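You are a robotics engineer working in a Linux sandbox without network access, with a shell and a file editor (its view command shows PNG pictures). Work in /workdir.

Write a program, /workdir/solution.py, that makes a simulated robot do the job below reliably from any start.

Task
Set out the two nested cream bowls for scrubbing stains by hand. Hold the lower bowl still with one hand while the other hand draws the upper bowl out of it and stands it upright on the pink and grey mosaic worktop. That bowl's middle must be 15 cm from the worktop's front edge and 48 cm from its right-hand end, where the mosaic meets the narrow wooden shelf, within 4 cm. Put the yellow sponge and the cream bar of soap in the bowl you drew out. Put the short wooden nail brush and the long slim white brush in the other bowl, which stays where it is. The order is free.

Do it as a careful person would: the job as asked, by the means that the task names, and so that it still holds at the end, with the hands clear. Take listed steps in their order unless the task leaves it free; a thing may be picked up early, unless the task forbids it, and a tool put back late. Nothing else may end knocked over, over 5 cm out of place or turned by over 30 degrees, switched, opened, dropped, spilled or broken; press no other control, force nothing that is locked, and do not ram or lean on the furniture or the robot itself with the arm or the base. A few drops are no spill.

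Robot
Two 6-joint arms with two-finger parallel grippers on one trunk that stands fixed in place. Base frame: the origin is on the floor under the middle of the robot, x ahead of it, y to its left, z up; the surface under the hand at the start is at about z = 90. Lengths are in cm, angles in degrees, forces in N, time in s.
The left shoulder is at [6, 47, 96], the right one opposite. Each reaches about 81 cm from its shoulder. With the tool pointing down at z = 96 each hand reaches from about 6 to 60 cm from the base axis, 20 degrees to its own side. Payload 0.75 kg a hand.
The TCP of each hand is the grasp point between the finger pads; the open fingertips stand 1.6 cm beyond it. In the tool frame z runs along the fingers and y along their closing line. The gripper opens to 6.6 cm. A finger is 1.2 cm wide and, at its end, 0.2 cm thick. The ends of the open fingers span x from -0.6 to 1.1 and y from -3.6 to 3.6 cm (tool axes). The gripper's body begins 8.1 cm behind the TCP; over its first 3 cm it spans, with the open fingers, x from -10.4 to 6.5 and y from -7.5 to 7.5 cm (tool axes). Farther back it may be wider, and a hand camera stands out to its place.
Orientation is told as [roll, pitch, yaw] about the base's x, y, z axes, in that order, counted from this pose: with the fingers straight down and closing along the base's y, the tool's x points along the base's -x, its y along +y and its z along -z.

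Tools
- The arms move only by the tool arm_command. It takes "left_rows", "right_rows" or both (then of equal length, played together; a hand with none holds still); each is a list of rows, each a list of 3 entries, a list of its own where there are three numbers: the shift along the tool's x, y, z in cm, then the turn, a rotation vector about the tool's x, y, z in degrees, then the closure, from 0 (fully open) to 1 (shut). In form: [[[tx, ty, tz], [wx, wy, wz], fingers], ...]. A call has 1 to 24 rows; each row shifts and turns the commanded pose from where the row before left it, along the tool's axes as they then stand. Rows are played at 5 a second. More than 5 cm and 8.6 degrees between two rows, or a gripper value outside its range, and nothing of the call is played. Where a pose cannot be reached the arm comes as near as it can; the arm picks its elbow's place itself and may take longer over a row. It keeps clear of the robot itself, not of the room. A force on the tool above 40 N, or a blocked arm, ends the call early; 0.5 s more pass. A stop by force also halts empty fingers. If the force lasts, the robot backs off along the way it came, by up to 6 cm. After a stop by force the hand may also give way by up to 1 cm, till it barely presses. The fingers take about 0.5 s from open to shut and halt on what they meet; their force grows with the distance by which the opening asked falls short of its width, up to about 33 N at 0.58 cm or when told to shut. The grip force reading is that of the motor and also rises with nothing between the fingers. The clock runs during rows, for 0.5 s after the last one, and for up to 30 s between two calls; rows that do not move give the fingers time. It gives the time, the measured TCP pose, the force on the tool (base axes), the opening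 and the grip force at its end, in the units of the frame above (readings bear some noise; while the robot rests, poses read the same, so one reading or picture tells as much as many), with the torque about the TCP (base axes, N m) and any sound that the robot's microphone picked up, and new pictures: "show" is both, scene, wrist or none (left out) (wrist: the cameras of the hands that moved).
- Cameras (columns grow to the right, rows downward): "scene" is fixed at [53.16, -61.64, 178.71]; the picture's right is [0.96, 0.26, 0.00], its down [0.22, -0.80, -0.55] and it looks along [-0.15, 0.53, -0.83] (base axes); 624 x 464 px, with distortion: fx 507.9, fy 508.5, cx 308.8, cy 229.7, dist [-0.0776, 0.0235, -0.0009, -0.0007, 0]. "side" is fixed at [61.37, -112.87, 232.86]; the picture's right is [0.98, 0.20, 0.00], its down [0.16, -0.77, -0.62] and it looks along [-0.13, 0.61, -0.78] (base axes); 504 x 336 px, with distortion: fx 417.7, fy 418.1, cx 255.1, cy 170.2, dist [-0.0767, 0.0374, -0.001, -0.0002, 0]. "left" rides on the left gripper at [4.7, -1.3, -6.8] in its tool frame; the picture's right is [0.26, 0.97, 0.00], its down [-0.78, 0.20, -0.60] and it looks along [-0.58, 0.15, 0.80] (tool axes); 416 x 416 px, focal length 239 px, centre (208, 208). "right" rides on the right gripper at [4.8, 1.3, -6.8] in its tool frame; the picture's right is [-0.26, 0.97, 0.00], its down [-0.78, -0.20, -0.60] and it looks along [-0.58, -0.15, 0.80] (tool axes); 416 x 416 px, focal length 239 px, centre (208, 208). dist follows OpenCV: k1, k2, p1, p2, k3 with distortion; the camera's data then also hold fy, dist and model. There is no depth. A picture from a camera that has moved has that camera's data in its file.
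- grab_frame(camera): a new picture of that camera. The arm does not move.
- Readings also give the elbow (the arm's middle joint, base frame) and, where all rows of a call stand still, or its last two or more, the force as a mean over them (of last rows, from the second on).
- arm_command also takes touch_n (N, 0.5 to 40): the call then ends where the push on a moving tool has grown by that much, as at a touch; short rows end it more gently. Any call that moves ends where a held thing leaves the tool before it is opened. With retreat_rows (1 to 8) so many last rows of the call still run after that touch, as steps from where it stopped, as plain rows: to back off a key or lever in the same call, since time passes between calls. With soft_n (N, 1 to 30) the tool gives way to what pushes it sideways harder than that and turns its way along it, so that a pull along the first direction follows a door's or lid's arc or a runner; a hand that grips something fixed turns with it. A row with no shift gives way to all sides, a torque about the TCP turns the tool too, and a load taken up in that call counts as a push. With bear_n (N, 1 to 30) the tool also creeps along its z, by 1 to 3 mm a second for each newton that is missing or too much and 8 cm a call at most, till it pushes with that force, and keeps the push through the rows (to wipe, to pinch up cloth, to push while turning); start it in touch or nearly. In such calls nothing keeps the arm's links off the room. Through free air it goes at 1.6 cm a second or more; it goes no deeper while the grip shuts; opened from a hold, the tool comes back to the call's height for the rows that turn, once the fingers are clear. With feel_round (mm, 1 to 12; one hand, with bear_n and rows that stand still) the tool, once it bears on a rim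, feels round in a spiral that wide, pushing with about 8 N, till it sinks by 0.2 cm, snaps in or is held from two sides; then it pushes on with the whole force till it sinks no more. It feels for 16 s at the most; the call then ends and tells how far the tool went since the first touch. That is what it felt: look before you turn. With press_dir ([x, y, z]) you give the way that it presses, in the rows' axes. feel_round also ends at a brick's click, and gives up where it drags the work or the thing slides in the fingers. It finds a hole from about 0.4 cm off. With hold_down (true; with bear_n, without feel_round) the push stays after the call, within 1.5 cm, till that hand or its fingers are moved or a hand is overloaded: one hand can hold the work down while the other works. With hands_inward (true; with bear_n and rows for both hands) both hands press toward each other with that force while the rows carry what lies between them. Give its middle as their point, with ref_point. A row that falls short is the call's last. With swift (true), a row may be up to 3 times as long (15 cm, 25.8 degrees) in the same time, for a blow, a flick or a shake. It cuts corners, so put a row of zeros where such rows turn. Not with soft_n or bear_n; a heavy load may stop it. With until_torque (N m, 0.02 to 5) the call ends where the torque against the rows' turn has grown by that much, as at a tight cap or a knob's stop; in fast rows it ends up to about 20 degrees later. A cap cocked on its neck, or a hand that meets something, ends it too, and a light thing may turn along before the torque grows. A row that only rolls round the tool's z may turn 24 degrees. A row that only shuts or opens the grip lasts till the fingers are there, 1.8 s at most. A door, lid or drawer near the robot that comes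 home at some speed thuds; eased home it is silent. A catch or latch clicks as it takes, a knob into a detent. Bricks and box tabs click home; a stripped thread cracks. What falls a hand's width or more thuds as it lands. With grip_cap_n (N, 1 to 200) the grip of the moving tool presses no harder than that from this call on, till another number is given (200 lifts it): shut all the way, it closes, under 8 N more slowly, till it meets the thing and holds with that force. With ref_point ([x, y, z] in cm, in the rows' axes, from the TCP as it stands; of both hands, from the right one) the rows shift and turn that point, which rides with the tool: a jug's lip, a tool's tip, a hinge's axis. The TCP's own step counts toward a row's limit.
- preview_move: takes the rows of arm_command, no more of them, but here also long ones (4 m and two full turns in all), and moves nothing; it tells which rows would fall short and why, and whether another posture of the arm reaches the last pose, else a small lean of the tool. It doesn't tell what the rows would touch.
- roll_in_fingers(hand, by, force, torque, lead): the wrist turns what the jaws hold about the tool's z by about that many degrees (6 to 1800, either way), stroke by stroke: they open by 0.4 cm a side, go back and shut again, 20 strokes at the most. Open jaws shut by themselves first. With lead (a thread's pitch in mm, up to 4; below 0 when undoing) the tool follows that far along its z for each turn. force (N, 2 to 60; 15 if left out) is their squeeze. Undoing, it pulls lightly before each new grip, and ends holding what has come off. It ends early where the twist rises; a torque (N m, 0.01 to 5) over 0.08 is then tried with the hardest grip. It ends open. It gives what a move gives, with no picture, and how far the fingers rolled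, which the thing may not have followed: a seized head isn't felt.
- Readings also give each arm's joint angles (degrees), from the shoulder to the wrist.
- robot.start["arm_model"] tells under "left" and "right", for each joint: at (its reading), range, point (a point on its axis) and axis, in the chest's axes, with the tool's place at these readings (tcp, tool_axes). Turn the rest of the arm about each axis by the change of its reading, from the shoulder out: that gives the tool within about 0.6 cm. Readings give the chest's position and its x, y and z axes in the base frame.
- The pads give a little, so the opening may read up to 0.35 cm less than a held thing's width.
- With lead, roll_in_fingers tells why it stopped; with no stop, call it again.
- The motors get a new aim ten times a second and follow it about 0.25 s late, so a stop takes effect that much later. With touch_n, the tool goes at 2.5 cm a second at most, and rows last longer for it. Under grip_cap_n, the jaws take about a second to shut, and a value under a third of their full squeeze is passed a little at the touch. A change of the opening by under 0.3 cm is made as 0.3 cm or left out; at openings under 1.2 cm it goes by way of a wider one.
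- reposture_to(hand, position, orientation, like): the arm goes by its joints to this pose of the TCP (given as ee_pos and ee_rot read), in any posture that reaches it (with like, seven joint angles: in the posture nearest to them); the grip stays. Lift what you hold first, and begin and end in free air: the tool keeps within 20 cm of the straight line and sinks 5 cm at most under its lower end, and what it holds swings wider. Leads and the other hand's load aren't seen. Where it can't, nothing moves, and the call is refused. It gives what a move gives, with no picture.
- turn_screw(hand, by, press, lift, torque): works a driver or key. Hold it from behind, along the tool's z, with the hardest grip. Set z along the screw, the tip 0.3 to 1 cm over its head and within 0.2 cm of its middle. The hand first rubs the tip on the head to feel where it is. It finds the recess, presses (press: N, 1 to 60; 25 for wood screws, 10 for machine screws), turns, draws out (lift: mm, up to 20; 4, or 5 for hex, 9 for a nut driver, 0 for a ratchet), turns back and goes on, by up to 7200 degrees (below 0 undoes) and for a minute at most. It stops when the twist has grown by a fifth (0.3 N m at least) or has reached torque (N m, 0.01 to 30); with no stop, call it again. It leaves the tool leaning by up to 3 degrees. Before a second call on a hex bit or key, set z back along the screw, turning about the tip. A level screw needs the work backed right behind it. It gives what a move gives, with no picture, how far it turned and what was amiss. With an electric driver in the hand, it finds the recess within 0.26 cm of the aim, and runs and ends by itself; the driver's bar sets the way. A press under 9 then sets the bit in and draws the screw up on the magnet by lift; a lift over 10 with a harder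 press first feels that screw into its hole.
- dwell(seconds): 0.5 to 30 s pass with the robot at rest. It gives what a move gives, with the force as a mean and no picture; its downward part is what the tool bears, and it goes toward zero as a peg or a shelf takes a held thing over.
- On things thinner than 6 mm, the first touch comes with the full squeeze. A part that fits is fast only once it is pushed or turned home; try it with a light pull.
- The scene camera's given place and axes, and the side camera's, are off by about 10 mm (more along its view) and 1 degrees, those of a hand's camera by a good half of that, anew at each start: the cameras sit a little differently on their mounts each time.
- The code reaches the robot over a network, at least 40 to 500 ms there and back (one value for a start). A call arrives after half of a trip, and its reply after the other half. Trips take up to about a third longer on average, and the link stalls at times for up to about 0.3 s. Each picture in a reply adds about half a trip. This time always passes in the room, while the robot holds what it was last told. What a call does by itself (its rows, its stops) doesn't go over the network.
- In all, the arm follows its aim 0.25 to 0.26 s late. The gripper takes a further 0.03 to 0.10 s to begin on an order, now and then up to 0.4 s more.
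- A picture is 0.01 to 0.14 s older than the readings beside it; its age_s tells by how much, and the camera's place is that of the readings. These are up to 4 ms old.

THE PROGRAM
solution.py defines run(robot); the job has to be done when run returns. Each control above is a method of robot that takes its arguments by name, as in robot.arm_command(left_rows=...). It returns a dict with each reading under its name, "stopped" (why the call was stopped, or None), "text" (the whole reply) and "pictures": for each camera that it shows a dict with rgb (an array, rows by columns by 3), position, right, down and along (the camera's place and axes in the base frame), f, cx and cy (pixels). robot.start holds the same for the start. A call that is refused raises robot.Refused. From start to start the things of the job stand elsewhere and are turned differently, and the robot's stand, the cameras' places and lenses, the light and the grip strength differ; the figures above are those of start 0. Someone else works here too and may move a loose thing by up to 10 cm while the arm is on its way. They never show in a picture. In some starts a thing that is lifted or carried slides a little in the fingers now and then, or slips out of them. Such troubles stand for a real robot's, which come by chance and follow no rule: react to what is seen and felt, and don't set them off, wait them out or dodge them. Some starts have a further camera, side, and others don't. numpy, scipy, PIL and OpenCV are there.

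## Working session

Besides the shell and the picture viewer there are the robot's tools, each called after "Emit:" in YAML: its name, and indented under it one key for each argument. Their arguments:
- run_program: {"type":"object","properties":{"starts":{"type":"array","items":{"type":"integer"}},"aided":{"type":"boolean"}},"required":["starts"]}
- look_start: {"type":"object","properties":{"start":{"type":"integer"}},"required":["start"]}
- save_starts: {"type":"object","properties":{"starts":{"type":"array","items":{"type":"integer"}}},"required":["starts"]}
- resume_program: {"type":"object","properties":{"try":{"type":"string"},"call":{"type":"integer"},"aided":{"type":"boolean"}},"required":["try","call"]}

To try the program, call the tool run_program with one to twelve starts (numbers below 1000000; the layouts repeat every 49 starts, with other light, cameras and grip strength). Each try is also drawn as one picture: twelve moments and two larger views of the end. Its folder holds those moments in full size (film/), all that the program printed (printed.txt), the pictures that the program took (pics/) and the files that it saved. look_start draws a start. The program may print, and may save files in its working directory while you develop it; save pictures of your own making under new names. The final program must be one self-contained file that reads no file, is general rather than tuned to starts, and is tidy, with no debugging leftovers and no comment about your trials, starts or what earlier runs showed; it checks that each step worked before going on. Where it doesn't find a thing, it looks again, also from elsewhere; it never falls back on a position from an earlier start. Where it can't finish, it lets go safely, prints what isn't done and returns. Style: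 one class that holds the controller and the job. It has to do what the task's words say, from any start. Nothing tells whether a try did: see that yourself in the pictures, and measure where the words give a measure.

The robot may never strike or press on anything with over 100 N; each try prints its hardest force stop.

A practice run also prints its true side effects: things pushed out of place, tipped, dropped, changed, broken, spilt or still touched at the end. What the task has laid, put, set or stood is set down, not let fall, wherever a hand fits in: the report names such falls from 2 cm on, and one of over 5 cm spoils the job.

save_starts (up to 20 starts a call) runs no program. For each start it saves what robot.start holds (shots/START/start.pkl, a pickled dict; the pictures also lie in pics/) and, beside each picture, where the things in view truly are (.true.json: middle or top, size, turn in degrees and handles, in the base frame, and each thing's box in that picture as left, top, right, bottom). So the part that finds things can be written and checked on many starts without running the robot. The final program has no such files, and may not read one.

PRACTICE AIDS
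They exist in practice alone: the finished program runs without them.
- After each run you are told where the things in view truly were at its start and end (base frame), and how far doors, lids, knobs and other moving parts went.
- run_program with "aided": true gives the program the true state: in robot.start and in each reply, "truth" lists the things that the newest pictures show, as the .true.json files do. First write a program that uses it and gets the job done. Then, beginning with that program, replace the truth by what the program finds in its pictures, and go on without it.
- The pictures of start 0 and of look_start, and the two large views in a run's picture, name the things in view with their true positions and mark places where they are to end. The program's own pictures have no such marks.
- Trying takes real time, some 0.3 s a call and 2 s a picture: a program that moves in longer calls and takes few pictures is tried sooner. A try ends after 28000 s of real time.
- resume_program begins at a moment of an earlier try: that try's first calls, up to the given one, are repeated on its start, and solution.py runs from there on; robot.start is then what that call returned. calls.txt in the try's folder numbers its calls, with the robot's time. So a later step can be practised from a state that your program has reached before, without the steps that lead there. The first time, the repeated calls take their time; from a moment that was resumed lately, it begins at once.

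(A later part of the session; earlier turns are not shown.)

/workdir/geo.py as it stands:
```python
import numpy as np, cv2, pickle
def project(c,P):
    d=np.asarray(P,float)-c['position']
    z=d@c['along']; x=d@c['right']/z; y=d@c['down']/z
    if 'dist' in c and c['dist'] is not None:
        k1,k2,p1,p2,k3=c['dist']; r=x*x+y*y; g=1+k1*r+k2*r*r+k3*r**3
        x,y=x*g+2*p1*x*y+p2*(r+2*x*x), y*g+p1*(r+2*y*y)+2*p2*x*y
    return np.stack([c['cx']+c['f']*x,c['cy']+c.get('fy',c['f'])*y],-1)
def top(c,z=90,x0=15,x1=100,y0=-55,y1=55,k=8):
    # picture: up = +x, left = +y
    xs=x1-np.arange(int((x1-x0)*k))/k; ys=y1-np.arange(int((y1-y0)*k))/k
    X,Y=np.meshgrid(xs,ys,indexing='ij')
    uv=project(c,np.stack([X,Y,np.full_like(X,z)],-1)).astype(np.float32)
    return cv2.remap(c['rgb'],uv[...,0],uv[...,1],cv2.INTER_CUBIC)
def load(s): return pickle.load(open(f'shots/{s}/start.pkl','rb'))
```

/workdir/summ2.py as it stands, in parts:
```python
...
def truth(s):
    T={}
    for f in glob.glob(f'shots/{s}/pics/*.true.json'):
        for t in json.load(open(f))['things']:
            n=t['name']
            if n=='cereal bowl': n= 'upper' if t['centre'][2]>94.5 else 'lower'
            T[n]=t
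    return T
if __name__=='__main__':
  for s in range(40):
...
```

Emit:
run_program:
  starts: [0]
  aided: true

```text
start 0: the program ran to its end; ended at 30 s after 21 calls; force stops 0; side effects: none; picture: runs/004_start0/film.png
truly, at the start (base frame, cm): cereal bowl middle [37.7, -6.0, 93.4], turned -90.0 degrees; cereal bowl middle [37.7, -6.0, 95.9], turned -108.0 degrees; mosaic worktop top [49.0, -1.0, 90.0], turned -90.0 degrees; nail brush middle [38.6, -30.1, 91.7], turned 24.0 degrees; stain brush middle [47.8, -24.6, 91.3], turned 177.0 degrees; sponge middle [51.0, 11.5, 91.4]; soap bar middle [34.7, 30.9, 91.0], turned 67.0 degrees; tap spout middle [70.5, 54.1, 114.8], turned to 0.0 degrees (shut 0.0, open 40.0)
truly, at the end (base frame, cm): cereal bowl middle [37.7, -6.0, 93.4], turned -90.0 degrees; cereal bowl middle [37.7, -6.0, 95.9], turned -108.0 degrees; mosaic worktop top [49.0, -1.0, 90.0], turned -90.0 degrees; nail brush middle [38.6, -30.1, 91.7], turned 24.0 degrees; stain brush middle [47.8, -24.6, 91.3], turned 177.0 degrees; sponge middle [51.0, 11.5, 91.4]; soap bar middle [34.7, 30.9, 91.0], turned 67.0 degrees
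truly, parts that move: tap spout turns from 0 (shut) to 40 (open) degrees: 0 at the start, 0 to 0 on the way, 0 at the end
.8, -3.7] None
c right t 16.3 cmd [ 29.67 -17.47 102.  ] err [ 0.06  0.33 -0.35] rot [-1.   0.7  0.1] F [8.7, 12.1, 2.2] w 6.6 0.1 J [50.8, -6.9, 0.0, 108.3, 1.6, 59.9, -4.9] None
d right t 18.0 cmd [ 29.67 -17.47  99.  ] err [ 0.04  0.19 -0.24] rot [-0.8  0.8  0.1] F [8.5, 11.2, -1.3] w 6.6 0.1 J [49.2, -16.2, 0.0, 132.6, 12.3, 20.3, -15.7] None
e right t 19.9 cmd [ 31.39 -15.01  97.  ] err [-0.07 -0.2   0.36] rot [ 0.2  0.  -0.2] F [-8.1, -9.6, 0.5] w 0.0 25.3 J [49.5, -10.1, 0.0, 130.4, 15.2, 15.2, -18.4] None
f right t 21.9 cmd [ 29.67 -17.47  99.  ] err [ 0.04  0.17 -0.35] rot [-0.2  0.5  0.3] F [5.3, 8.7, -4.4] w 3.3 0.1 J [49.0, -16.3, 0.0, 133.2, 13.7, 19.3, -17.3] None
g left t 24.8 cmd [ 30.  20. 112.] err [-0.3   0.08 -0.04] rot [1.  0.2 0.1] F [-10.6, 11.4, -11.0] w 6.6 0.0 J [48.9, 1.6, 0.0, 76.6, -0.5, 102.7, 48.8] None
h left t 26.4 cmd [ 34.  25. 102.] err [ 0.   -0.32 -0.45] rot [1.4 0.9 0.1] F [13.6, -10.5, 5.5] w 6.6 0.0 J [38.8, 1.4, 0.0, 96.9, -0.5, 83.3, 38.9] None
i left t 29.1 cmd [ 34.  12. 106.] err [-0.15  0.48 -0.47] rot [ 0.9 -0.1  0.5] F [-11.3, 14.2, -8.0] w 6.6 0.0 J [50.6, 10.1, 0.0, 78.4, 1.0, 82.2, -9.0] None
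dict_keys(['stopped', 'text', 'taken', 'truth', 'pictures']) taken
{'stopped': None, 'text': 'left hand would fall short: row 1 (row 1: the arm is stretched; short by 29.5 cm and 0.0 degrees; no clear posture reaches the last pose from here)', 'left hand would fall short': 'row 1 (row 1: the arm is stretched; short by 29.5 cm and 0.0 degrees; no clear posture reaches the last pose from here)', 'truth': [{'name': 'cereal bowl', 'centre': [37.7, -6.0, 93.4], 'size': [15.0, 14.8, 6.8], 'yaw': -90.0, 'tilt': 0, 'foot_top_z': [90.0, 96.8]}, {'name': 'cereal bowl', 'centre': [37.7, -6.0, 95.9], 'size': [15.0, 14.8, 6.8], 'yaw': -108.0, 'tilt': 0, 'foot_top_z': [92.5, 99.3]}, {'name': 'mosaic worktop', 'top': [49.0, -1.0, 90.0], 'size': [62.0, 46.0], 'yaw': -90.0}, {'name': 'nail brush', 'centre': [38.6, -30.1, 91.7], 'size': [9.5, 3.6, 3.4], 'yaw': 24.0, 'tilt': 0, 'foot_top_z': [90.0, 93.4]}, {'name': 'stain brush', 'centre': [47.8, -24.6, 91.3], 'size': [1.9, 15.6, 2.6], 'yaw': 177.0, 'tilt': 0, 'foot_top_z': [89.9, 92.6]}, {'name': 'sponge', 'centre': [51.0, 11.5, 91.4], 'corners': [[53.9, 6.6, 91.4], [53.9, 15.3, 91.1], [48.1, 15.3, 91.1], [48.1, 6.6, 91.1]], 'top_z': 93.6}, {'name': 'soap bar', 'centre': [34.7, 30.9, 91.0], 'size': [4.6, 7.4, 2.0], 'yaw': 67.0, 'tilt': 0, 'foot_top_z': [90.0, 92.0]}], 'pictures': {}}
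```

```bash
cd /workdir; ls runs/004_start0 runs/004_start0/pics; tail -n +2 runs/004_start0/printed.txt | cut -c1-600; cat > grid.py <<'E'
import sys,cv2,numpy as np
def grid(fs,out,n=4,sc=1.0):
    ims=[]
    for f in fs:
        im=cv2.imread(f); im=cv2.resize(im,None,fx=sc,fy=sc,interpolation=cv2.INTER_CUBIC if sc>1 else cv2.INTER_AREA); cv2.putText(im,f.split('/')[-1][:-4],(5,15),0,0.5,(0,255,255),1); ims.append(im)
    H=max(i.shape[0] for i in ims);W=max(i.shape[1] for i in ims)
    while len(ims)%n: ims.append(np.zeros((H,W,3),np.uint8))
    ims=[np.pad(i,((0,H-i.shape[0]),(0,W-i.shape[1]),(0,0))) for i in ims]
    cv2.imwrite(out,np.vstack([np.hstack(ims[i:i+n]) for i in range(0,len(ims),n)]))
if __name__=='__main__': grid(sys.argv[4:],sys.argv[1],int(sys.argv[2]),float(sys.argv[3]))
E
python3 grid.py v/g.png 4 1 $(ls runs/004_start0/pics/*_right.png runs/004_start0/pics/*_left.png | tail -n 12)
```

```text
runs/004_start0:
calls.txt
film
film.png
log.pkl
pics
printed.txt
solution.py

runs/004_start0/pics:
000_left.json
000_left.png
000_right.json
000_right.png
000_scene.json
000_scene.png
000_side.json
000_side.png
001_right.json
001_right.png
001_scene.json
001_scene.png
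002_right.json
002_right.png
003_right.json
003_right.png
014_right.json
014_right.png
015_right.json
015_right.png
016_right.json
016_right.png
016_scene.json
016_scene.png
017_right.json
017_right.png
017_scene.json
017_scene.png
018_right.json
018_right.png
019_left.json
019_left.png
020_left.json
020_left.png
022_left.json
022_left.png
022_scene.json
022_scene.png
023_left.json
023_left.png
still right t 1.3 cmd [ 27.22 -10.12 117.86] err [ 0.02  0.07 -0.04] rot [ 0.1 -0.1  0.1] F [5.6, 11.4, 11.9] w 6.6 0.1 J [60.1, 25.3, 0.0, 29.7, 0.0, 125.4, 60.0] None
clock: 1.3
left_ee_pos: [30.05, 46.92, 117.73]
left_ee_rot: [0.1, 0.3, 0.0]
left_wrist_force: [-2.2, 0.3, -2.8]
left_mean force: [-1.85, 1.22, -2.91]
left_torque: [-0.06, -0.25, -0.08]
left_gripper_width: 6.6
left_grasp_force: 0.1
left_joint angles: [0.2, -18.0, 0.0, 85.8, -0.1, 112.6, 0.1]
left_elbow: [2.4, 47.0, 126.38]
right_ee_pos: [27.24, -10.05, 117.82]
right_ee_rot: [-0.3, 0.1, 0.1]
right_wrist_force: [5.6, 11.4, 11.9]
right_mean force: [6.36, 10.79, 11.57]
right_torque: [-0.3, 0.13, -0.04]
right_gripper_width: 6.6
right_grasp_force: 0.1
right_joint angles: [60.1, 25.3, 0.0, 29.7, 0.0, 125.4, 60.0]
right_elbow: [15.09, -31.21, 120.59]
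right joints allow a turn about the tool's z of: [110.0, -230.0]
chest position: [0.01, 0.02, 96.01]
chest axes: [[1.0, 0.0, 0.0], [0.0, 1.0, 0.0], [0.0, 0.0, 1.0]]
dict_keys(['stopped', 'text', 'clock', 'left_ee_pos', 'left_ee_rot', 'left_wrist_force', 'left_mean force', 'left_torque', 'left_gripper_width', 'left_grasp_force', 'left_joint angles', 'left_elbow', 'right_ee_pos', 'right_ee_rot', 'right_wrist_force', 'right_mean force', 'right_torque', 'right_gripper_width', 'right_grasp_force', 'right_joint angles', 'right_elbow', "right joints allow a turn about the tool's z of", 'chest position', 'chest axes', 'truth', 'pictures'])
a right t 3.5 cmd [ 30. -25. 112.] err [ 0.26 -0.04 -0.3 ] rot [-0.6  0.9  0.1] F [11.4, 9.4, 7.1] w 6.6 0.0 J [42.0, -4.5, 0.0, 84.4, 0.2, 101.2, 42.0] None
a-again right t 4.7 cmd [ 30. -25. 112.] err [ 0.28 -0.11 -0.38] rot [-0.6  0.9  0. ] F [10.7, 9.7, 7.7] w 6.6 0.0 J [41.9, -4.6, 0.0, 84.6, 0.2, 101.1, 41.9] None
dn1 right t 5.7 cmd [ 30. -25. 111.] err [ 0.33 -0.08 -0.33] rot [-0.6  0.9  0. ] F [11.4, 10.7, 7.0] w 6.6 0.1 J [41.9, -4.8, 0.0, 86.6, 0.2, 99.2, 41.9] None
dn1 right t 6.6 cmd [ 30. -25. 110.] err [ 0.29 -0.12 -0.27] rot [-0.6  0.9  0. ] F [11.8, 10.2, 7.6] w 6.6 0.0 J [41.9, -5.1, 0.0, 88.8, 0.2, 97.4, 41.9] None
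x.3 right t 7.6 cmd [ 30.3 -25.  110. ] err [-0.01 -0.04 -0.28] rot [-0.5  0.8  0.1] F [6.1, 6.0, 3.7] w 6.6 0.1 J [42.0, -5.2, 0.0, 88.9, 0.2, 97.2, 41.9] None
x.3 right t 8.6 cmd [ 30.6 -25.  110. ] err [-0.19 -0.17 -0.26] rot [-0.4  0.8  0. ] F [-2.6, -1.0, -5.4] w 6.6 0.0 J [41.7, -5.2, 0.0, 88.9, 0.2, 97.2, 41.7] None
x.3 right t 9.5 cmd [ 30.9 -25.  110. ] err [-0.21 -0.27 -0.05] rot [0.  0.4 0. ] F [-5.8, -3.7, -5.5] w 6.6 0.0 J [41.2, -5.2, 0.0, 88.5, 0.3, 97.1, 41.2] None
x-.3 right t 10.5 cmd [ 30.6 -25.  110. ] err [ 0.04 -0.17 -0.04] rot [ 0.1  0.4 -0. ] F [4.8, 3.3, 4.4] w 6.6 0.0 J [41.3, -5.2, 0.0, 88.4, 0.3, 97.0, 41.4] None
x-.3 right t 11.5 cmd [ 30.3 -25.  110. ] err [ 0.2  -0.08 -0.18] rot [-0.1  0.5  0. ] F [9.6, 5.9, 7.3] w 6.6 0.0 J [41.6, -5.2, 0.0, 88.7, 0.3, 96.9, 41.6] None
x-.3 right t 12.4 cmd [ 30. -25. 110.] err [ 0.35  0.   -0.29] rot [-0.2  0.7  0. ] F [11.4, 8.7, 6.6] w 6.6 0.0 J [41.9, -5.2, 0.0, 89.0, 0.3, 96.9, 41.9] None
b right t 14.8 cmd [ 29.67 -17.47 108.  ] err [-0.03 -0.46  0.34] rot [ 0.3 -0.1 -0.5] F [-8.7, -11.9, -7.4] w 6.6 0.1 J [50.8, 2.9, 0.0, 81.9, 0.1, 94.8, -3.7] None
c right t 16.3 cmd [ 29.67 -17.47 102.  ] err [ 0.06  0.33 -0.35] rot [-1.   0.7  0.1] F [8.7, 12.1, 2.2] w 6.6 0.1 J [50.8, -6.9, 0.0, 108.3, 1.6, 59.9, -4.9] None
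d right t 18.0 cmd [ 29.67 -17.47  99.  ] err [ 0.04  0.19 -0.24] rot [-0.8  0.8  0.1] F [8.5, 11.2, -1.3] w 6.6 0.1 J [49.2, -16.2, 0.0, 132.6, 12.3, 20.3, -15.7] None
e right t 19.9 cmd [ 31.39 -15.01  97.  ] err [-0.07 -0.2   0.36] rot [ 0.2  0.  -0.2] F [-8.1, -9.6, 0.5] w 0.0 25.3 J [49.5, -10.1, 0.0, 130.4, 15.2, 15.2, -18.4] None
f right t 21.9 cmd [ 29.67 -17.47  99.  ] err [ 0.04  0.17 -0.35] rot [-0.2  0.5  0.3] F [5.3, 8.7, -4.4] w 3.3 0.1 J [49.0, -16.3, 0.0, 133.2, 13.7, 19.3, -17.3] None
g left t 24.8 cmd [ 30.  20. 112.] err [-0.3   0.08 -0.04] rot [1.  0.2 0.1] F [-10.6, 11.4, -11.0] w 6.6 0.0 J [48.9, 1.6, 0.0, 76.6, -0.5, 102.7, 48.8] None
h left t 26.4 cmd [ 34.  25. 102.] err [ 0.   -0.32 -0.45] rot [1.4 0.9 0.1] F [13.6, -10.5, 5.5] w 6.6 0.0 J [38.8, 1.4, 0.0, 96.9, -0.5, 83.3, 38.9] None
i left t 29.1 cmd [ 34.  12. 106.] err [-0.15  0.48 -0.47] rot [ 0.9 -0.1  0.5] F [-11.3, 14.2, -8.0] w 6.6 0.0 J [50.6, 10.1, 0.0, 78.4, 1.0, 82.2, -9.0] None
dict_keys(['stopped', 'text', 'taken', 'truth', 'pictures']) taken
{'stopped': None, 'text': 'left hand would fall short: row 1 (row 1: the arm is stretched; short by 29.5 cm and 0.0 degrees; no clear posture reaches the last pose from here)', 'left hand would fall short': 'row 1 (row 1: the arm is stretched; short by 29.5 cm and 0.0 degrees; no clear posture reaches the last pose from here)', 'truth': [{'name': 'cereal bowl', 'centre': [37.7, -6.0, 93.4], 'size': [15.0, 14.8, 6.8], 'yaw': -90.0, 'tilt': 0, 'foot_top_z': [90.0, 96.8]}, {'name': 'cereal bowl', 'centre': [37.7, -6.0, 95.9], 'size': [15.0, 14.8, 6.8], 'yaw': -108.0, 'tilt': 0, 'foot_top_z': [92.
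```

View /workdir/v/g.png

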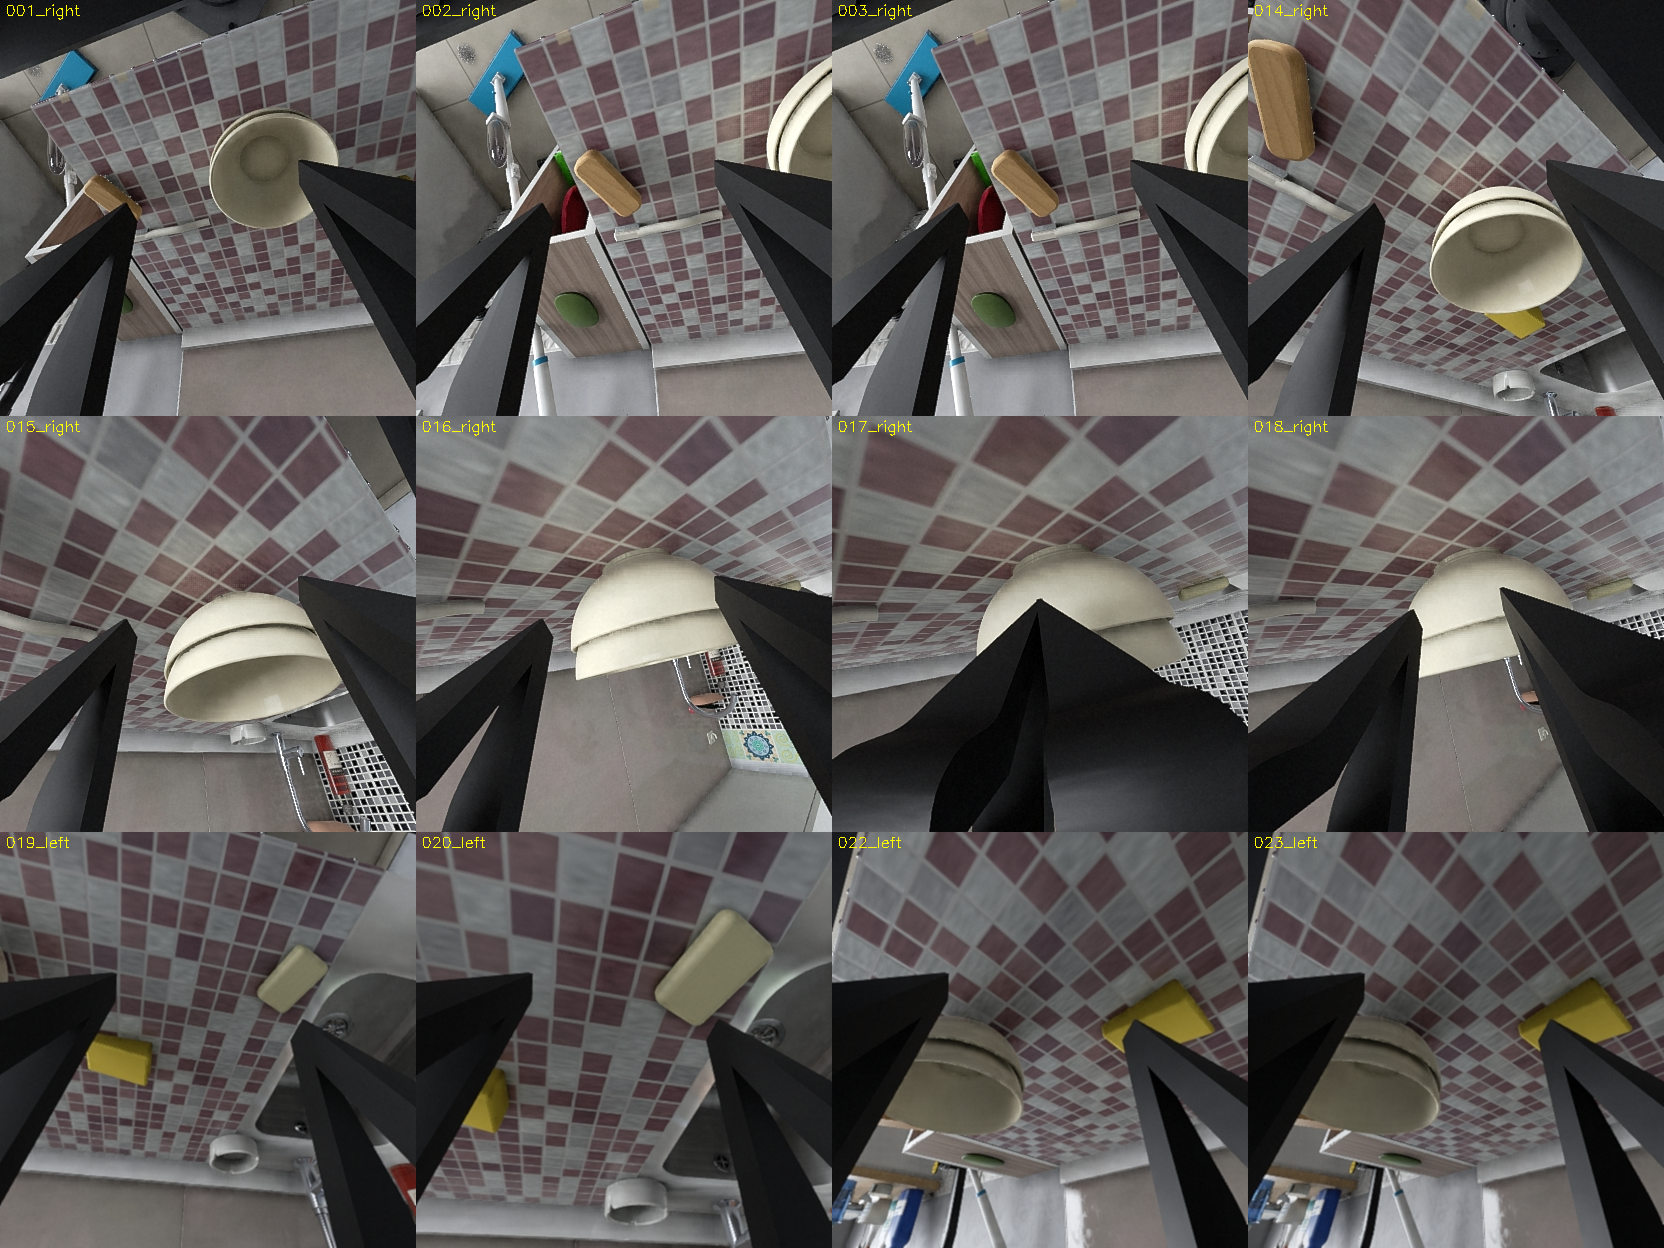

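```bash
cd /workdir; python3 -c "
import cv2,numpy as np
a=cv2.imread('runs/004_start0/pics/016_right.png')[110:290,140:350]
b=cv2.imread('runs/004_start0/pics/015_right.png')[150:330,150:360]
c=cv2.imread('runs/004_start0/pics/014_right.png')[160:340,160:370]
d=cv2.imread('runs/004_start0/pics/017_scene.png')[160:340,160:370]
f=lambda a:cv2.resize(a,None,fx=4,fy=4,interpolation=cv2.INTER_CUBIC)
cv2.imwrite('v/g.png',np.vstack([np.hstack([f(a[::-1,::-1]),f(b[::-1,::-1])]),np.hstack([f(c[::-1,::-1]),f(d)])]))"
```

```text
(no output)
```

View /workdir/v/g.png

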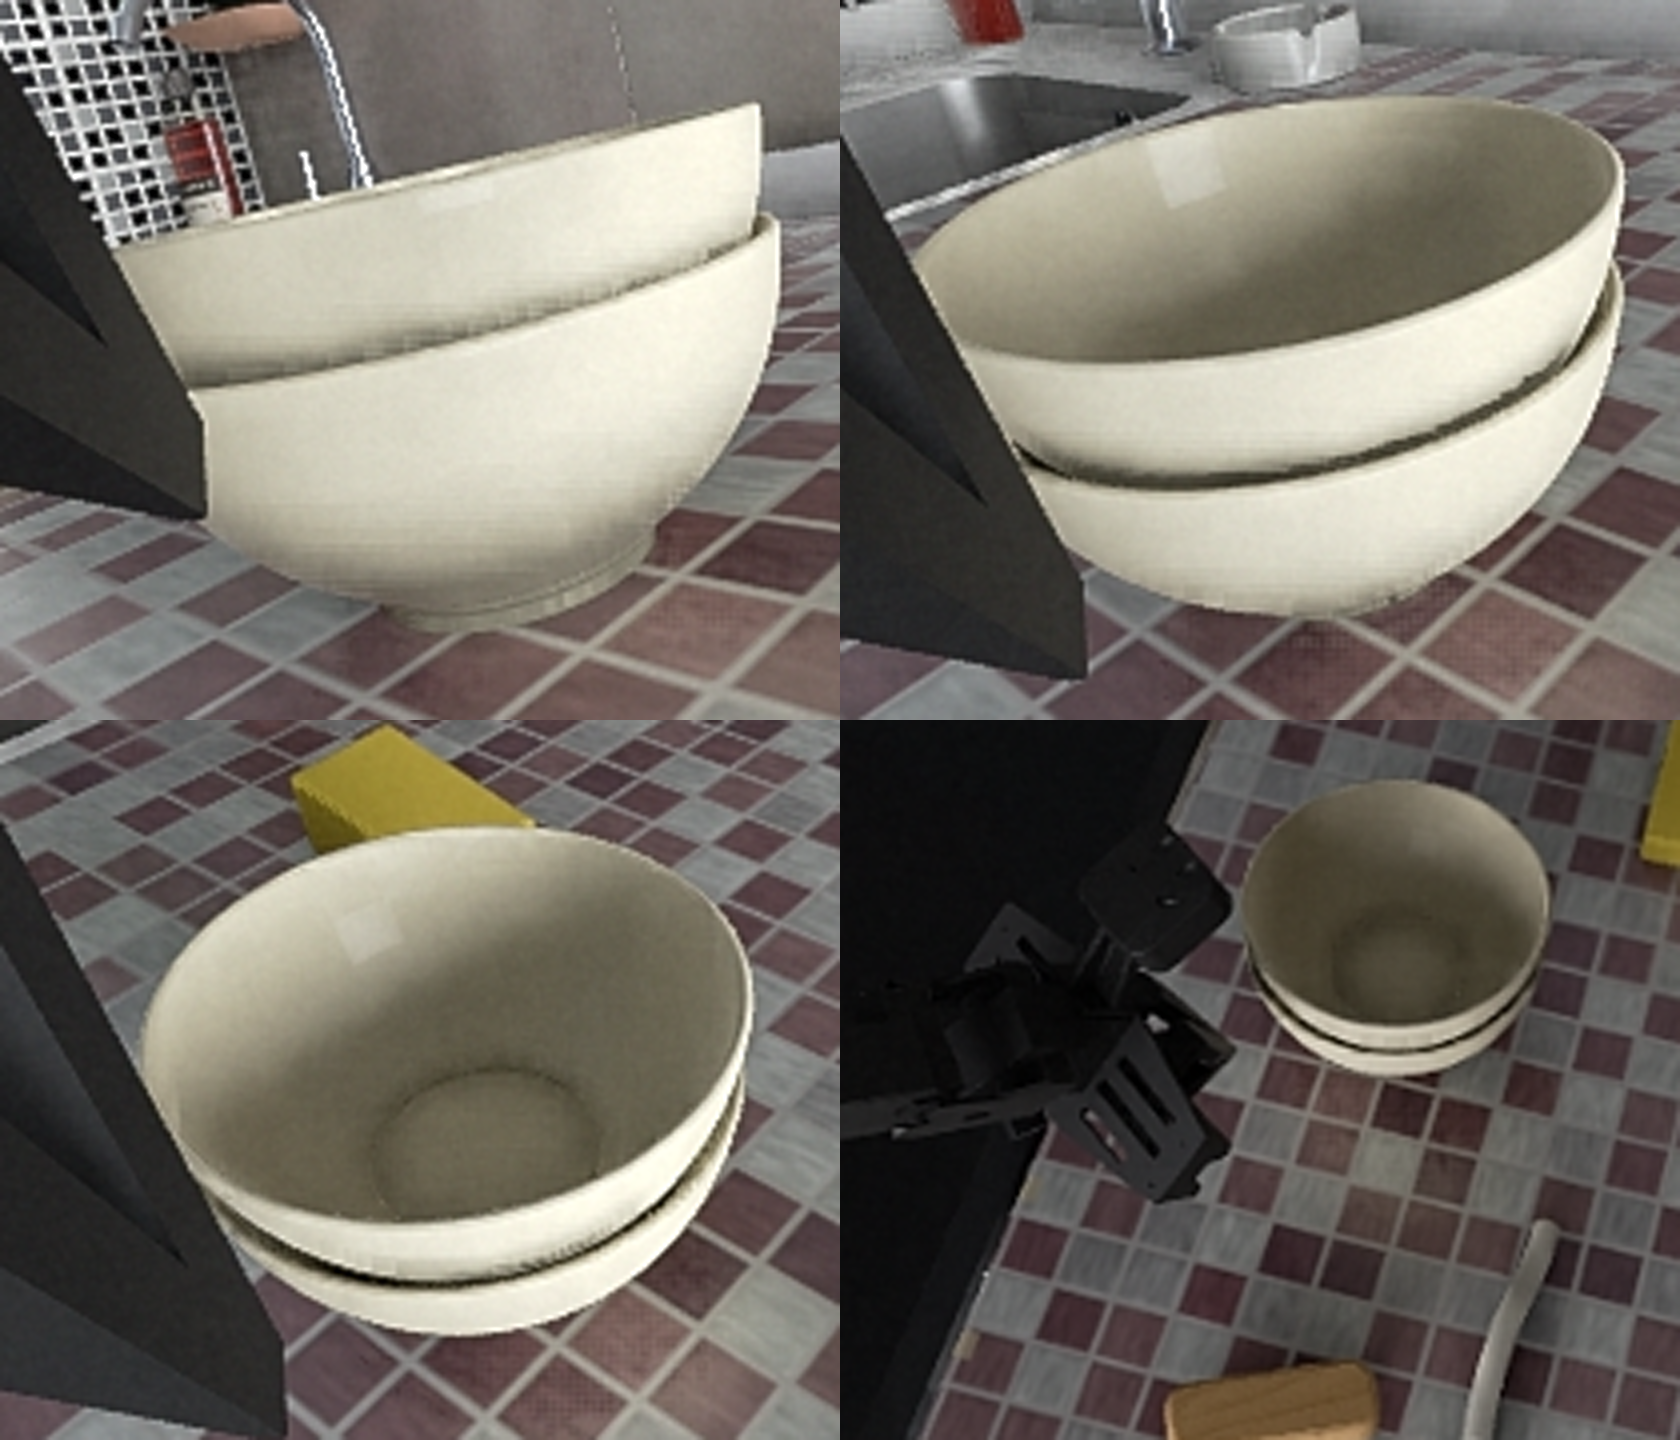

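```bash
cd /workdir; cat > mkmap.py <<'E'
from geo import *; from summ2 import truth
from scipy.spatial.transform import Rotation as Rot
from scipy.optimize import least_squares
from scipy.ndimage import map_coordinates, gaussian_filter
K=8; X0,X1,Y0,Y1=-12,66,-12,76   # relative to box corner
xs=X0+np.arange((X1-X0)*K)/K; ys=Y0+np.arange((Y1-Y0)*K)/K
GX,GY=np.meshgrid(xs,ys,indexing='ij')
def adj(c,p,piv):
    R=Rot.from_rotvec(p[:3]).as_matrix(); c=dict(c)
    for k in('right','down','along'): c[k]=R@c[k]
    c['position']=piv+R@(c['position']-piv)+p[3:]; return c
def rect(c,o):
    uv=project(c,np.stack([GX+o[0],GY+o[1],np.full_like(GX,90)],-1)).astype(np.float32)
    im=cv2.remap(c['rgb'].astype(np.float32),uv[...,0],uv[...,1],cv2.INTER_CUBIC,borderValue=(np.nan,)*3); return im
def feat(rgb,s=1.0):
    L=np.log(np.clip(rgb,1,300)+8); f=L[...,1]*1.0+(L[...,1]-L[...,0])*1.5
    ok=np.isfinite(f); f=np.where(ok,f,0)
    g=lambda a,s:cv2.GaussianBlur(a,(0,0),s)
    return f
def hp(f,s1,s2):
    return cv2.GaussianBlur(f,(0,0),s1)-cv2.GaussianBlur(f,(0,0),s2)
cams={};offs={}
for s in range(40):
    d=load(s); w=truth(s)['mosaic worktop']['top']; offs[s]=np.array([w[0]-23,w[1]-31,0]); cams[s]=d['pictures']['scene']
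P={s:np.zeros(6) for s in cams}
piv=lambda s:offs[s]+[25,30,90]
def red(im):
    L=np.log(np.nan_to_num(np.clip(im,1,300),nan=50)+8); r=L[...,0]-L[...,1]
    return np.clip(hp(r,2,30),-.2,.2)
ref=rect(cams[13],offs[13])
ins=(GX>-2)&(GX<54)&(GY>-1)&(GY<62)
for it in range(4):
    outs=[]
    fr=hp(feat(np.nan_to_num(ref,nan=50)),1.5,24); rr=red(ref)
    for s in cams:
        c=adj(cams[s],P[s],piv(s))
        for rep in range(2):
            c=adj(cams[s],P[s],piv(s)); im=rect(c,offs[s])
            a,b=(red(im),rr) if it==0 and rep==0 else (hp(feat(np.nan_to_num(im,nan=50)),1.5,24),fr)
            S=36 if it==0 and rep==0 else 6; h=48 if S>10 else 28
            A=[];B=[]
            for i in range(int((2-X0)*K),int((54-X0)*K),32):
                for j in range(int((2-Y0)*K),int((62-Y0)*K),32):
                    t=b[i-h:i+h,j-h:j+h]; w=a[i-h-S:i+h+S,j-h-S:j+h+S]
                    m=cv2.matchTemplate(w,t,cv2.TM_CCOEFF_NORMED); k=np.unravel_index(m.argmax(),m.shape)
                    if m.max()<(0.55 if S>10 else .75) or min(k)==0 or max(k)==2*S: continue
                    q=lambda l,c,r:0.5*(l-r)/(l-2*c+r)
                    di=k[0]-S+q(*m[k[0]-1:k[0]+2,k[1]]); dj=k[1]-S+q(*m[k[0],k[1]-1:k[1]+2])
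                    A.append([xs[i],ys[j],90]);B.append([xs[i]+di/K,ys[j]+dj/K,90])
            A=np.array(A)+offs[s];B=project(c,np.array(B)+offs[s])
            r=least_squares(lambda p:(project(adj(cams[s],p,piv(s)),A)-B).ravel(),P[s],loss='cauchy',f_scale=1 if S>10 else .3); P[s]=r.x
        if it==3: print(s,len(A),np.median(abs(r.fun)).round(2),np.degrees(P[s][:3]).round(2),(adj(cams[s],P[s],piv(s))['position']-cams[s]['position']).round(2))
    # take out the mean error
    m=np.mean([P[s] for s in cams],0); print('mean',m.round(4))
    if it<3:
        for s in cams: P[s]=P[s]-m
    for s in cams:
        im=rect(adj(cams[s],P[s],piv(s)),offs[s]); outs.append(im/np.nanmedian(im[ins],0)*[105,98,98])
    ref=np.nanmedian(outs,0).astype(np.float32)
pickle.dump(dict(ref=ref,K=K,X0=X0,Y0=Y0,cams={s:{k:v for k,v in adj(cams[s],P[s],piv(s)).items() if k!='rgb'} for s in cams},offs=offs),open('map.pkl','wb'))
im=np.nan_to_num(ref)[::-1,::-1,::-1]*1.4
cv2.imwrite('v/g.png',cv2.resize(im,None,fx=2,fy=2,interpolation=cv2.INTER_CUBIC))
E
time python3 mkmap.py 2>&1 | grep -v Warn
```

```text
mean [ 2.9000e-03  3.0000e-04 -2.0000e-03 -1.0674e+00  2.3900e-02  5.6800e-01]
Traceback (most recent call last):
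  File "/workdir/mkmap.py", line 50, in <module>
    A=np.array(A)+offs[s];B=project(c,np.array(B)+offs[s])
      ~~~~~~~~~~~^~~~~~~~
ValueError: operands could not be broadcast together with shapes (0,) (3,) 
real	0m33.763s
user	0m31.016s
sys	0m3.406s
```

View /workdir/v/g.png

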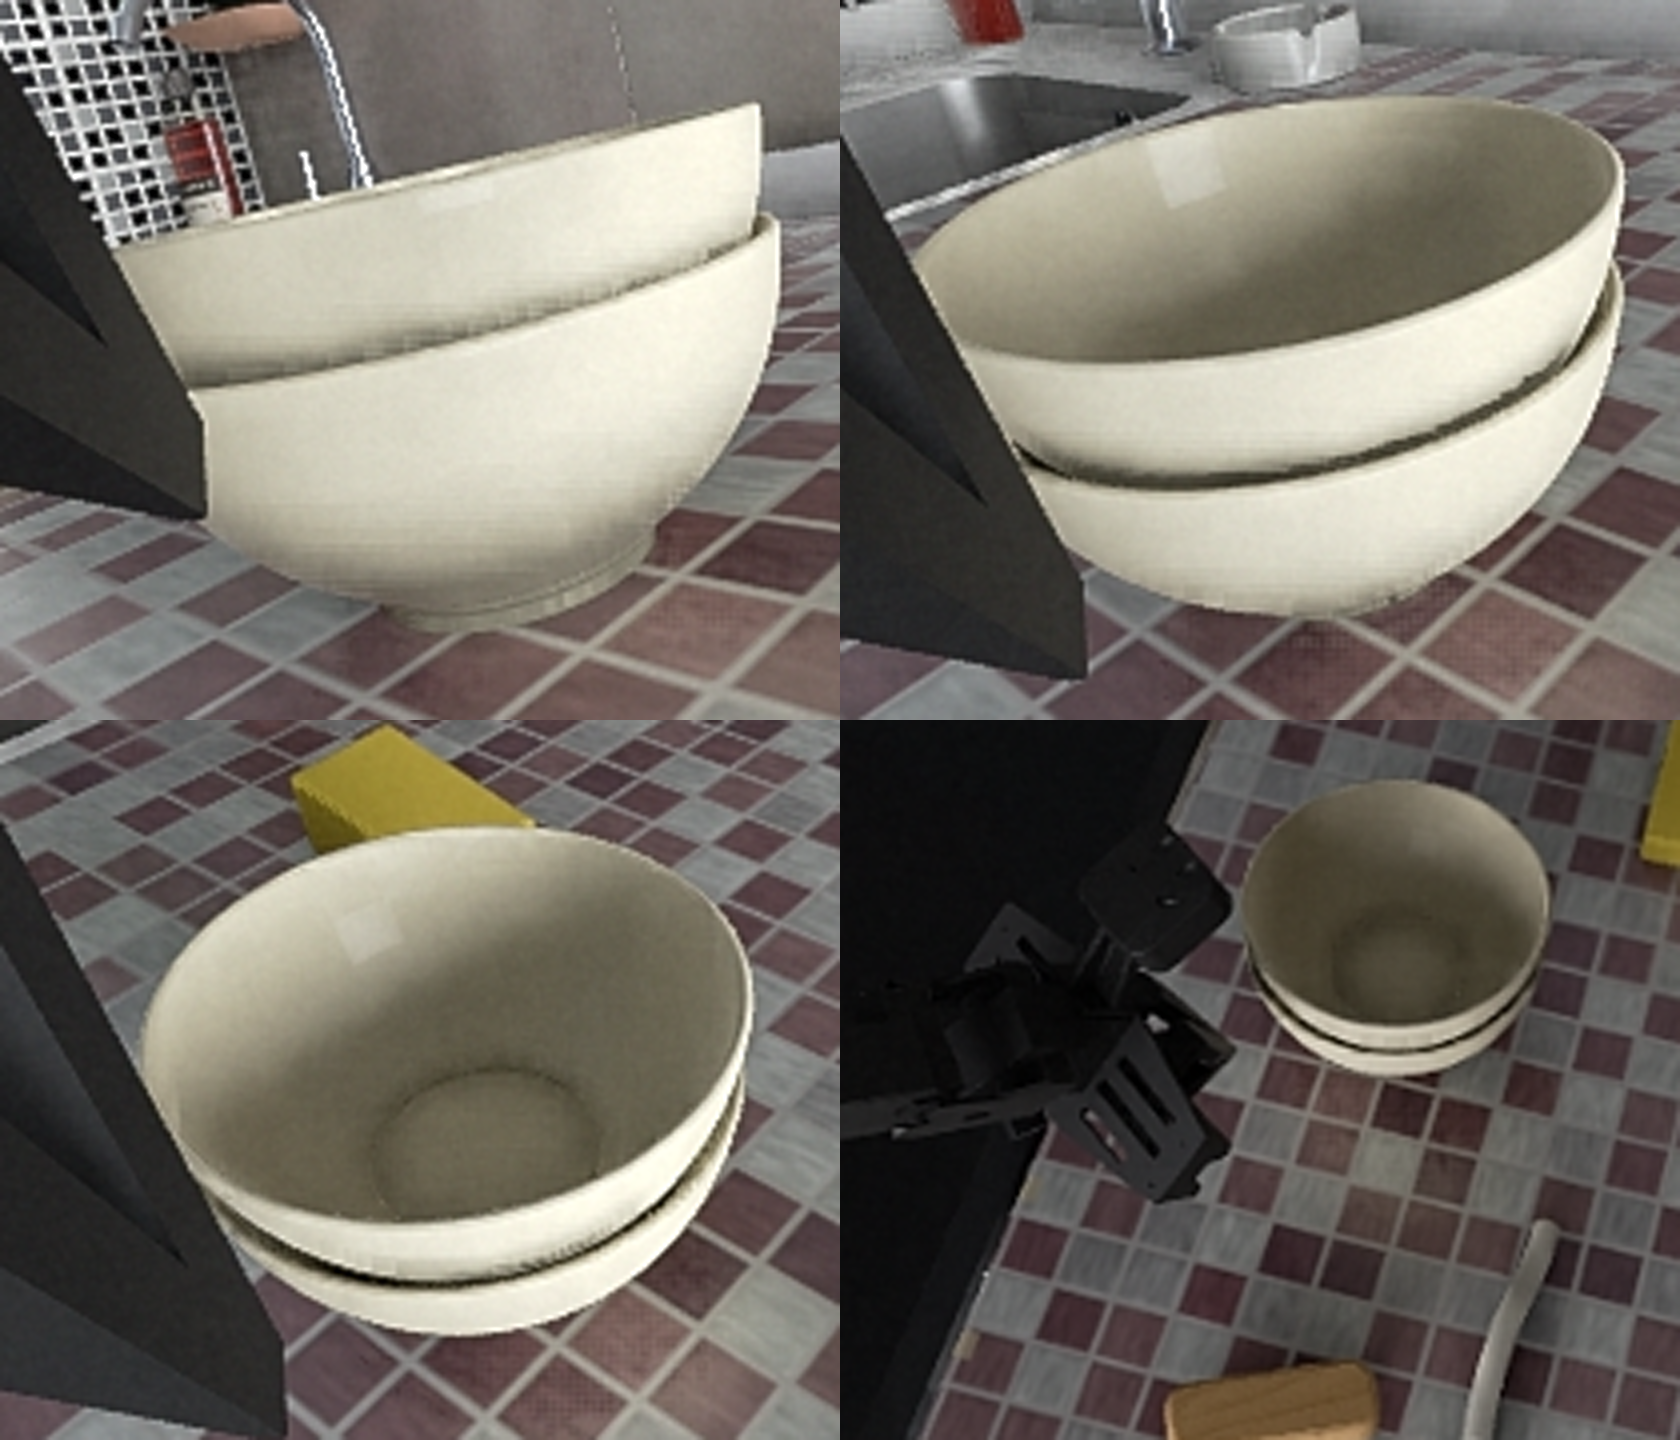

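```bash
cd /workdir; sed -i 's/if it==0 and rep==0/if it<2 and rep==0/g; s/^            A=np.array(A)+offs/            if len(A)<8: print("few",s,it,rep); continue\n            A=np.array(A)+offs/' mkmap.py; sed -i 's/^ref=rect(cams\[13\],offs\[13\])/ref=rect(cams[13],offs[13]); import warnings; warnings.simplefilter("ignore")/' mkmap.py; time python3 mkmap.py 2>&1 | grep -v Warn
```

```text
[ WARN:0@76.931] global loadsave.cpp:1063 imwrite_ Unsupported depth image for selected encoder is fallbacked to CV_8U.
mean [ 2.9000e-03  3.0000e-04 -2.0000e-03 -1.0674e+00  2.3900e-02  5.6800e-01]
mean [ 0.0012  0.0004  0.0006  0.0088 -0.1581  0.0135]
mean [ 0.0007  0.0002  0.0002  0.0012  0.0004 -0.0017]
0 160 0.05 [-0.25 -0.39 -0.42] [0.72 0.03 0.07]
1 164 0.05 [ 0.6   0.09 -0.26] [ 1.07 -0.09  0.05]
2 172 0.04 [-0.76 -0.22 -0.13] [-0.05  0.86 -0.64]
3 166 0.03 [ 0.66  1.39 -1.51] [ 0.53 -1.55  0.23]
4 157 0.09 [-0.4  -0.76 -0.34] [-1.7  -1.14 -1.56]
5 155 0.08 [ 0.37  0.15 -0.37] [-1.24  0.41  0.07]
6 145 0.05 [0.48 1.42 0.79] [0.03 0.35 0.87]
7 148 0.08 [ 0.6  -0.61  0.08] [0.19 0.99 0.24]
8 169 0.04 [-1.01  0.37  0.05] [ 0.22 -0.06  1.84]
9 157 0.03 [-0.15  0.44  0.57] [ 0.32 -1.06  0.41]
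10 132 0.03 [0.12 0.19 0.24] [-1.69 -0.45  0.88]
11 146 0.08 [ 0.9  -0.89  1.15] [-1.67  0.68 -0.5 ]
12 167 0.04 [0.57 0.06 0.18] [-0.28 -0.94  0.25]
13 165 0.04 [-0.16  0.04  0.12] [ 1.2   0.35 -0.23]
14 176 0.03 [ 0.33  0.2  -0.94] [-0.35 -0.75  2.29]
15 150 0.04 [ 0.7  -0.34 -0.65] [-0.62 -0.6   2.49]
16 152 0.06 [ 0.15 -0.33  0.06] [-1.82  0.85 -0.78]
17 156 0.04 [ 0.9   0.26 -0.16] [-0.45 -0.36 -0.19]
18 145 0.08 [ 0.41 -0.9   1.37] [-0.38 -0.23 -1.11]
19 148 0.08 [0.28 0.55 0.97] [-1.01 -0.18 -2.18]
20 177 0.04 [-0.35  1.01 -0.89] [ 0.26  0.26 -0.45]
21 161 0.03 [-0.08 -0.52  0.07] [ 0.17 -1.09  1.02]
22 154 0.05 [ 0.5  -0.31 -0.71] [ 0.58 -0.39  0.01]
23 155 0.03 [ 0.94 -0.57  0.32] [ 0.91 -0.93 -0.35]
24 164 0.03 [-0.04  0.08  0.66] [-0.39  0.66 -0.81]
25 158 0.04 [-0.22  0.33  0.47] [ 0.02 -0.86 -0.34]
26 155 0.05 [ 0.52 -0.43 -0.88] [ 0.44 -1.04  1.38]
27 181 0.04 [-0.63 -0.36 -0.55] [ 0.98 -0.39  0.73]
28 169 0.05 [-0.1  -0.25 -0.08] [0.63 1.36 1.14]
29 176 0.03 [-1.11  0.39 -0.34] [0.11 1.01 0.43]
30 163 0.04 [1.31 0.13 0.37] [ 0.82  0.61 -0.37]
31 160 0.04 [-0.07  0.14  0.88] [ 0.65 -0.42  0.12]
32 175 0.05 [ 0.01  0.24 -0.26] [-0.76  0.54  0.54]
33 141 0.08 [ 0.45 -0.83 -0.89] [-0.47  0.26  0.69]
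34 171 0.04 [-0.4  -0.16  0.86] [ 0.24  1.87 -1.41]
35 164 0.06 [-1.23  0.88  0.09] [ 0.55  0.57 -0.14]
36 169 0.04 [-0.68  0.55 -0.13] [-0.45  1.31 -1.16]
37 160 0.04 [ 0.07 -0.01 -0.56] [ 0.48 -2.31  1.57]
38 148 0.04 [-1.6  -0.03 -0.09] [-0.22  0.53  0.01]
39 154 0.04 [-0.62 -0.96  1.06] [-0.45  0.19 -0.72]
mean [ 0.0004  0.      0.0001  0.0009  0.0042 -0.006 ]
real	1m17.175s
user	1m10.706s
sys	0m8.719s
```

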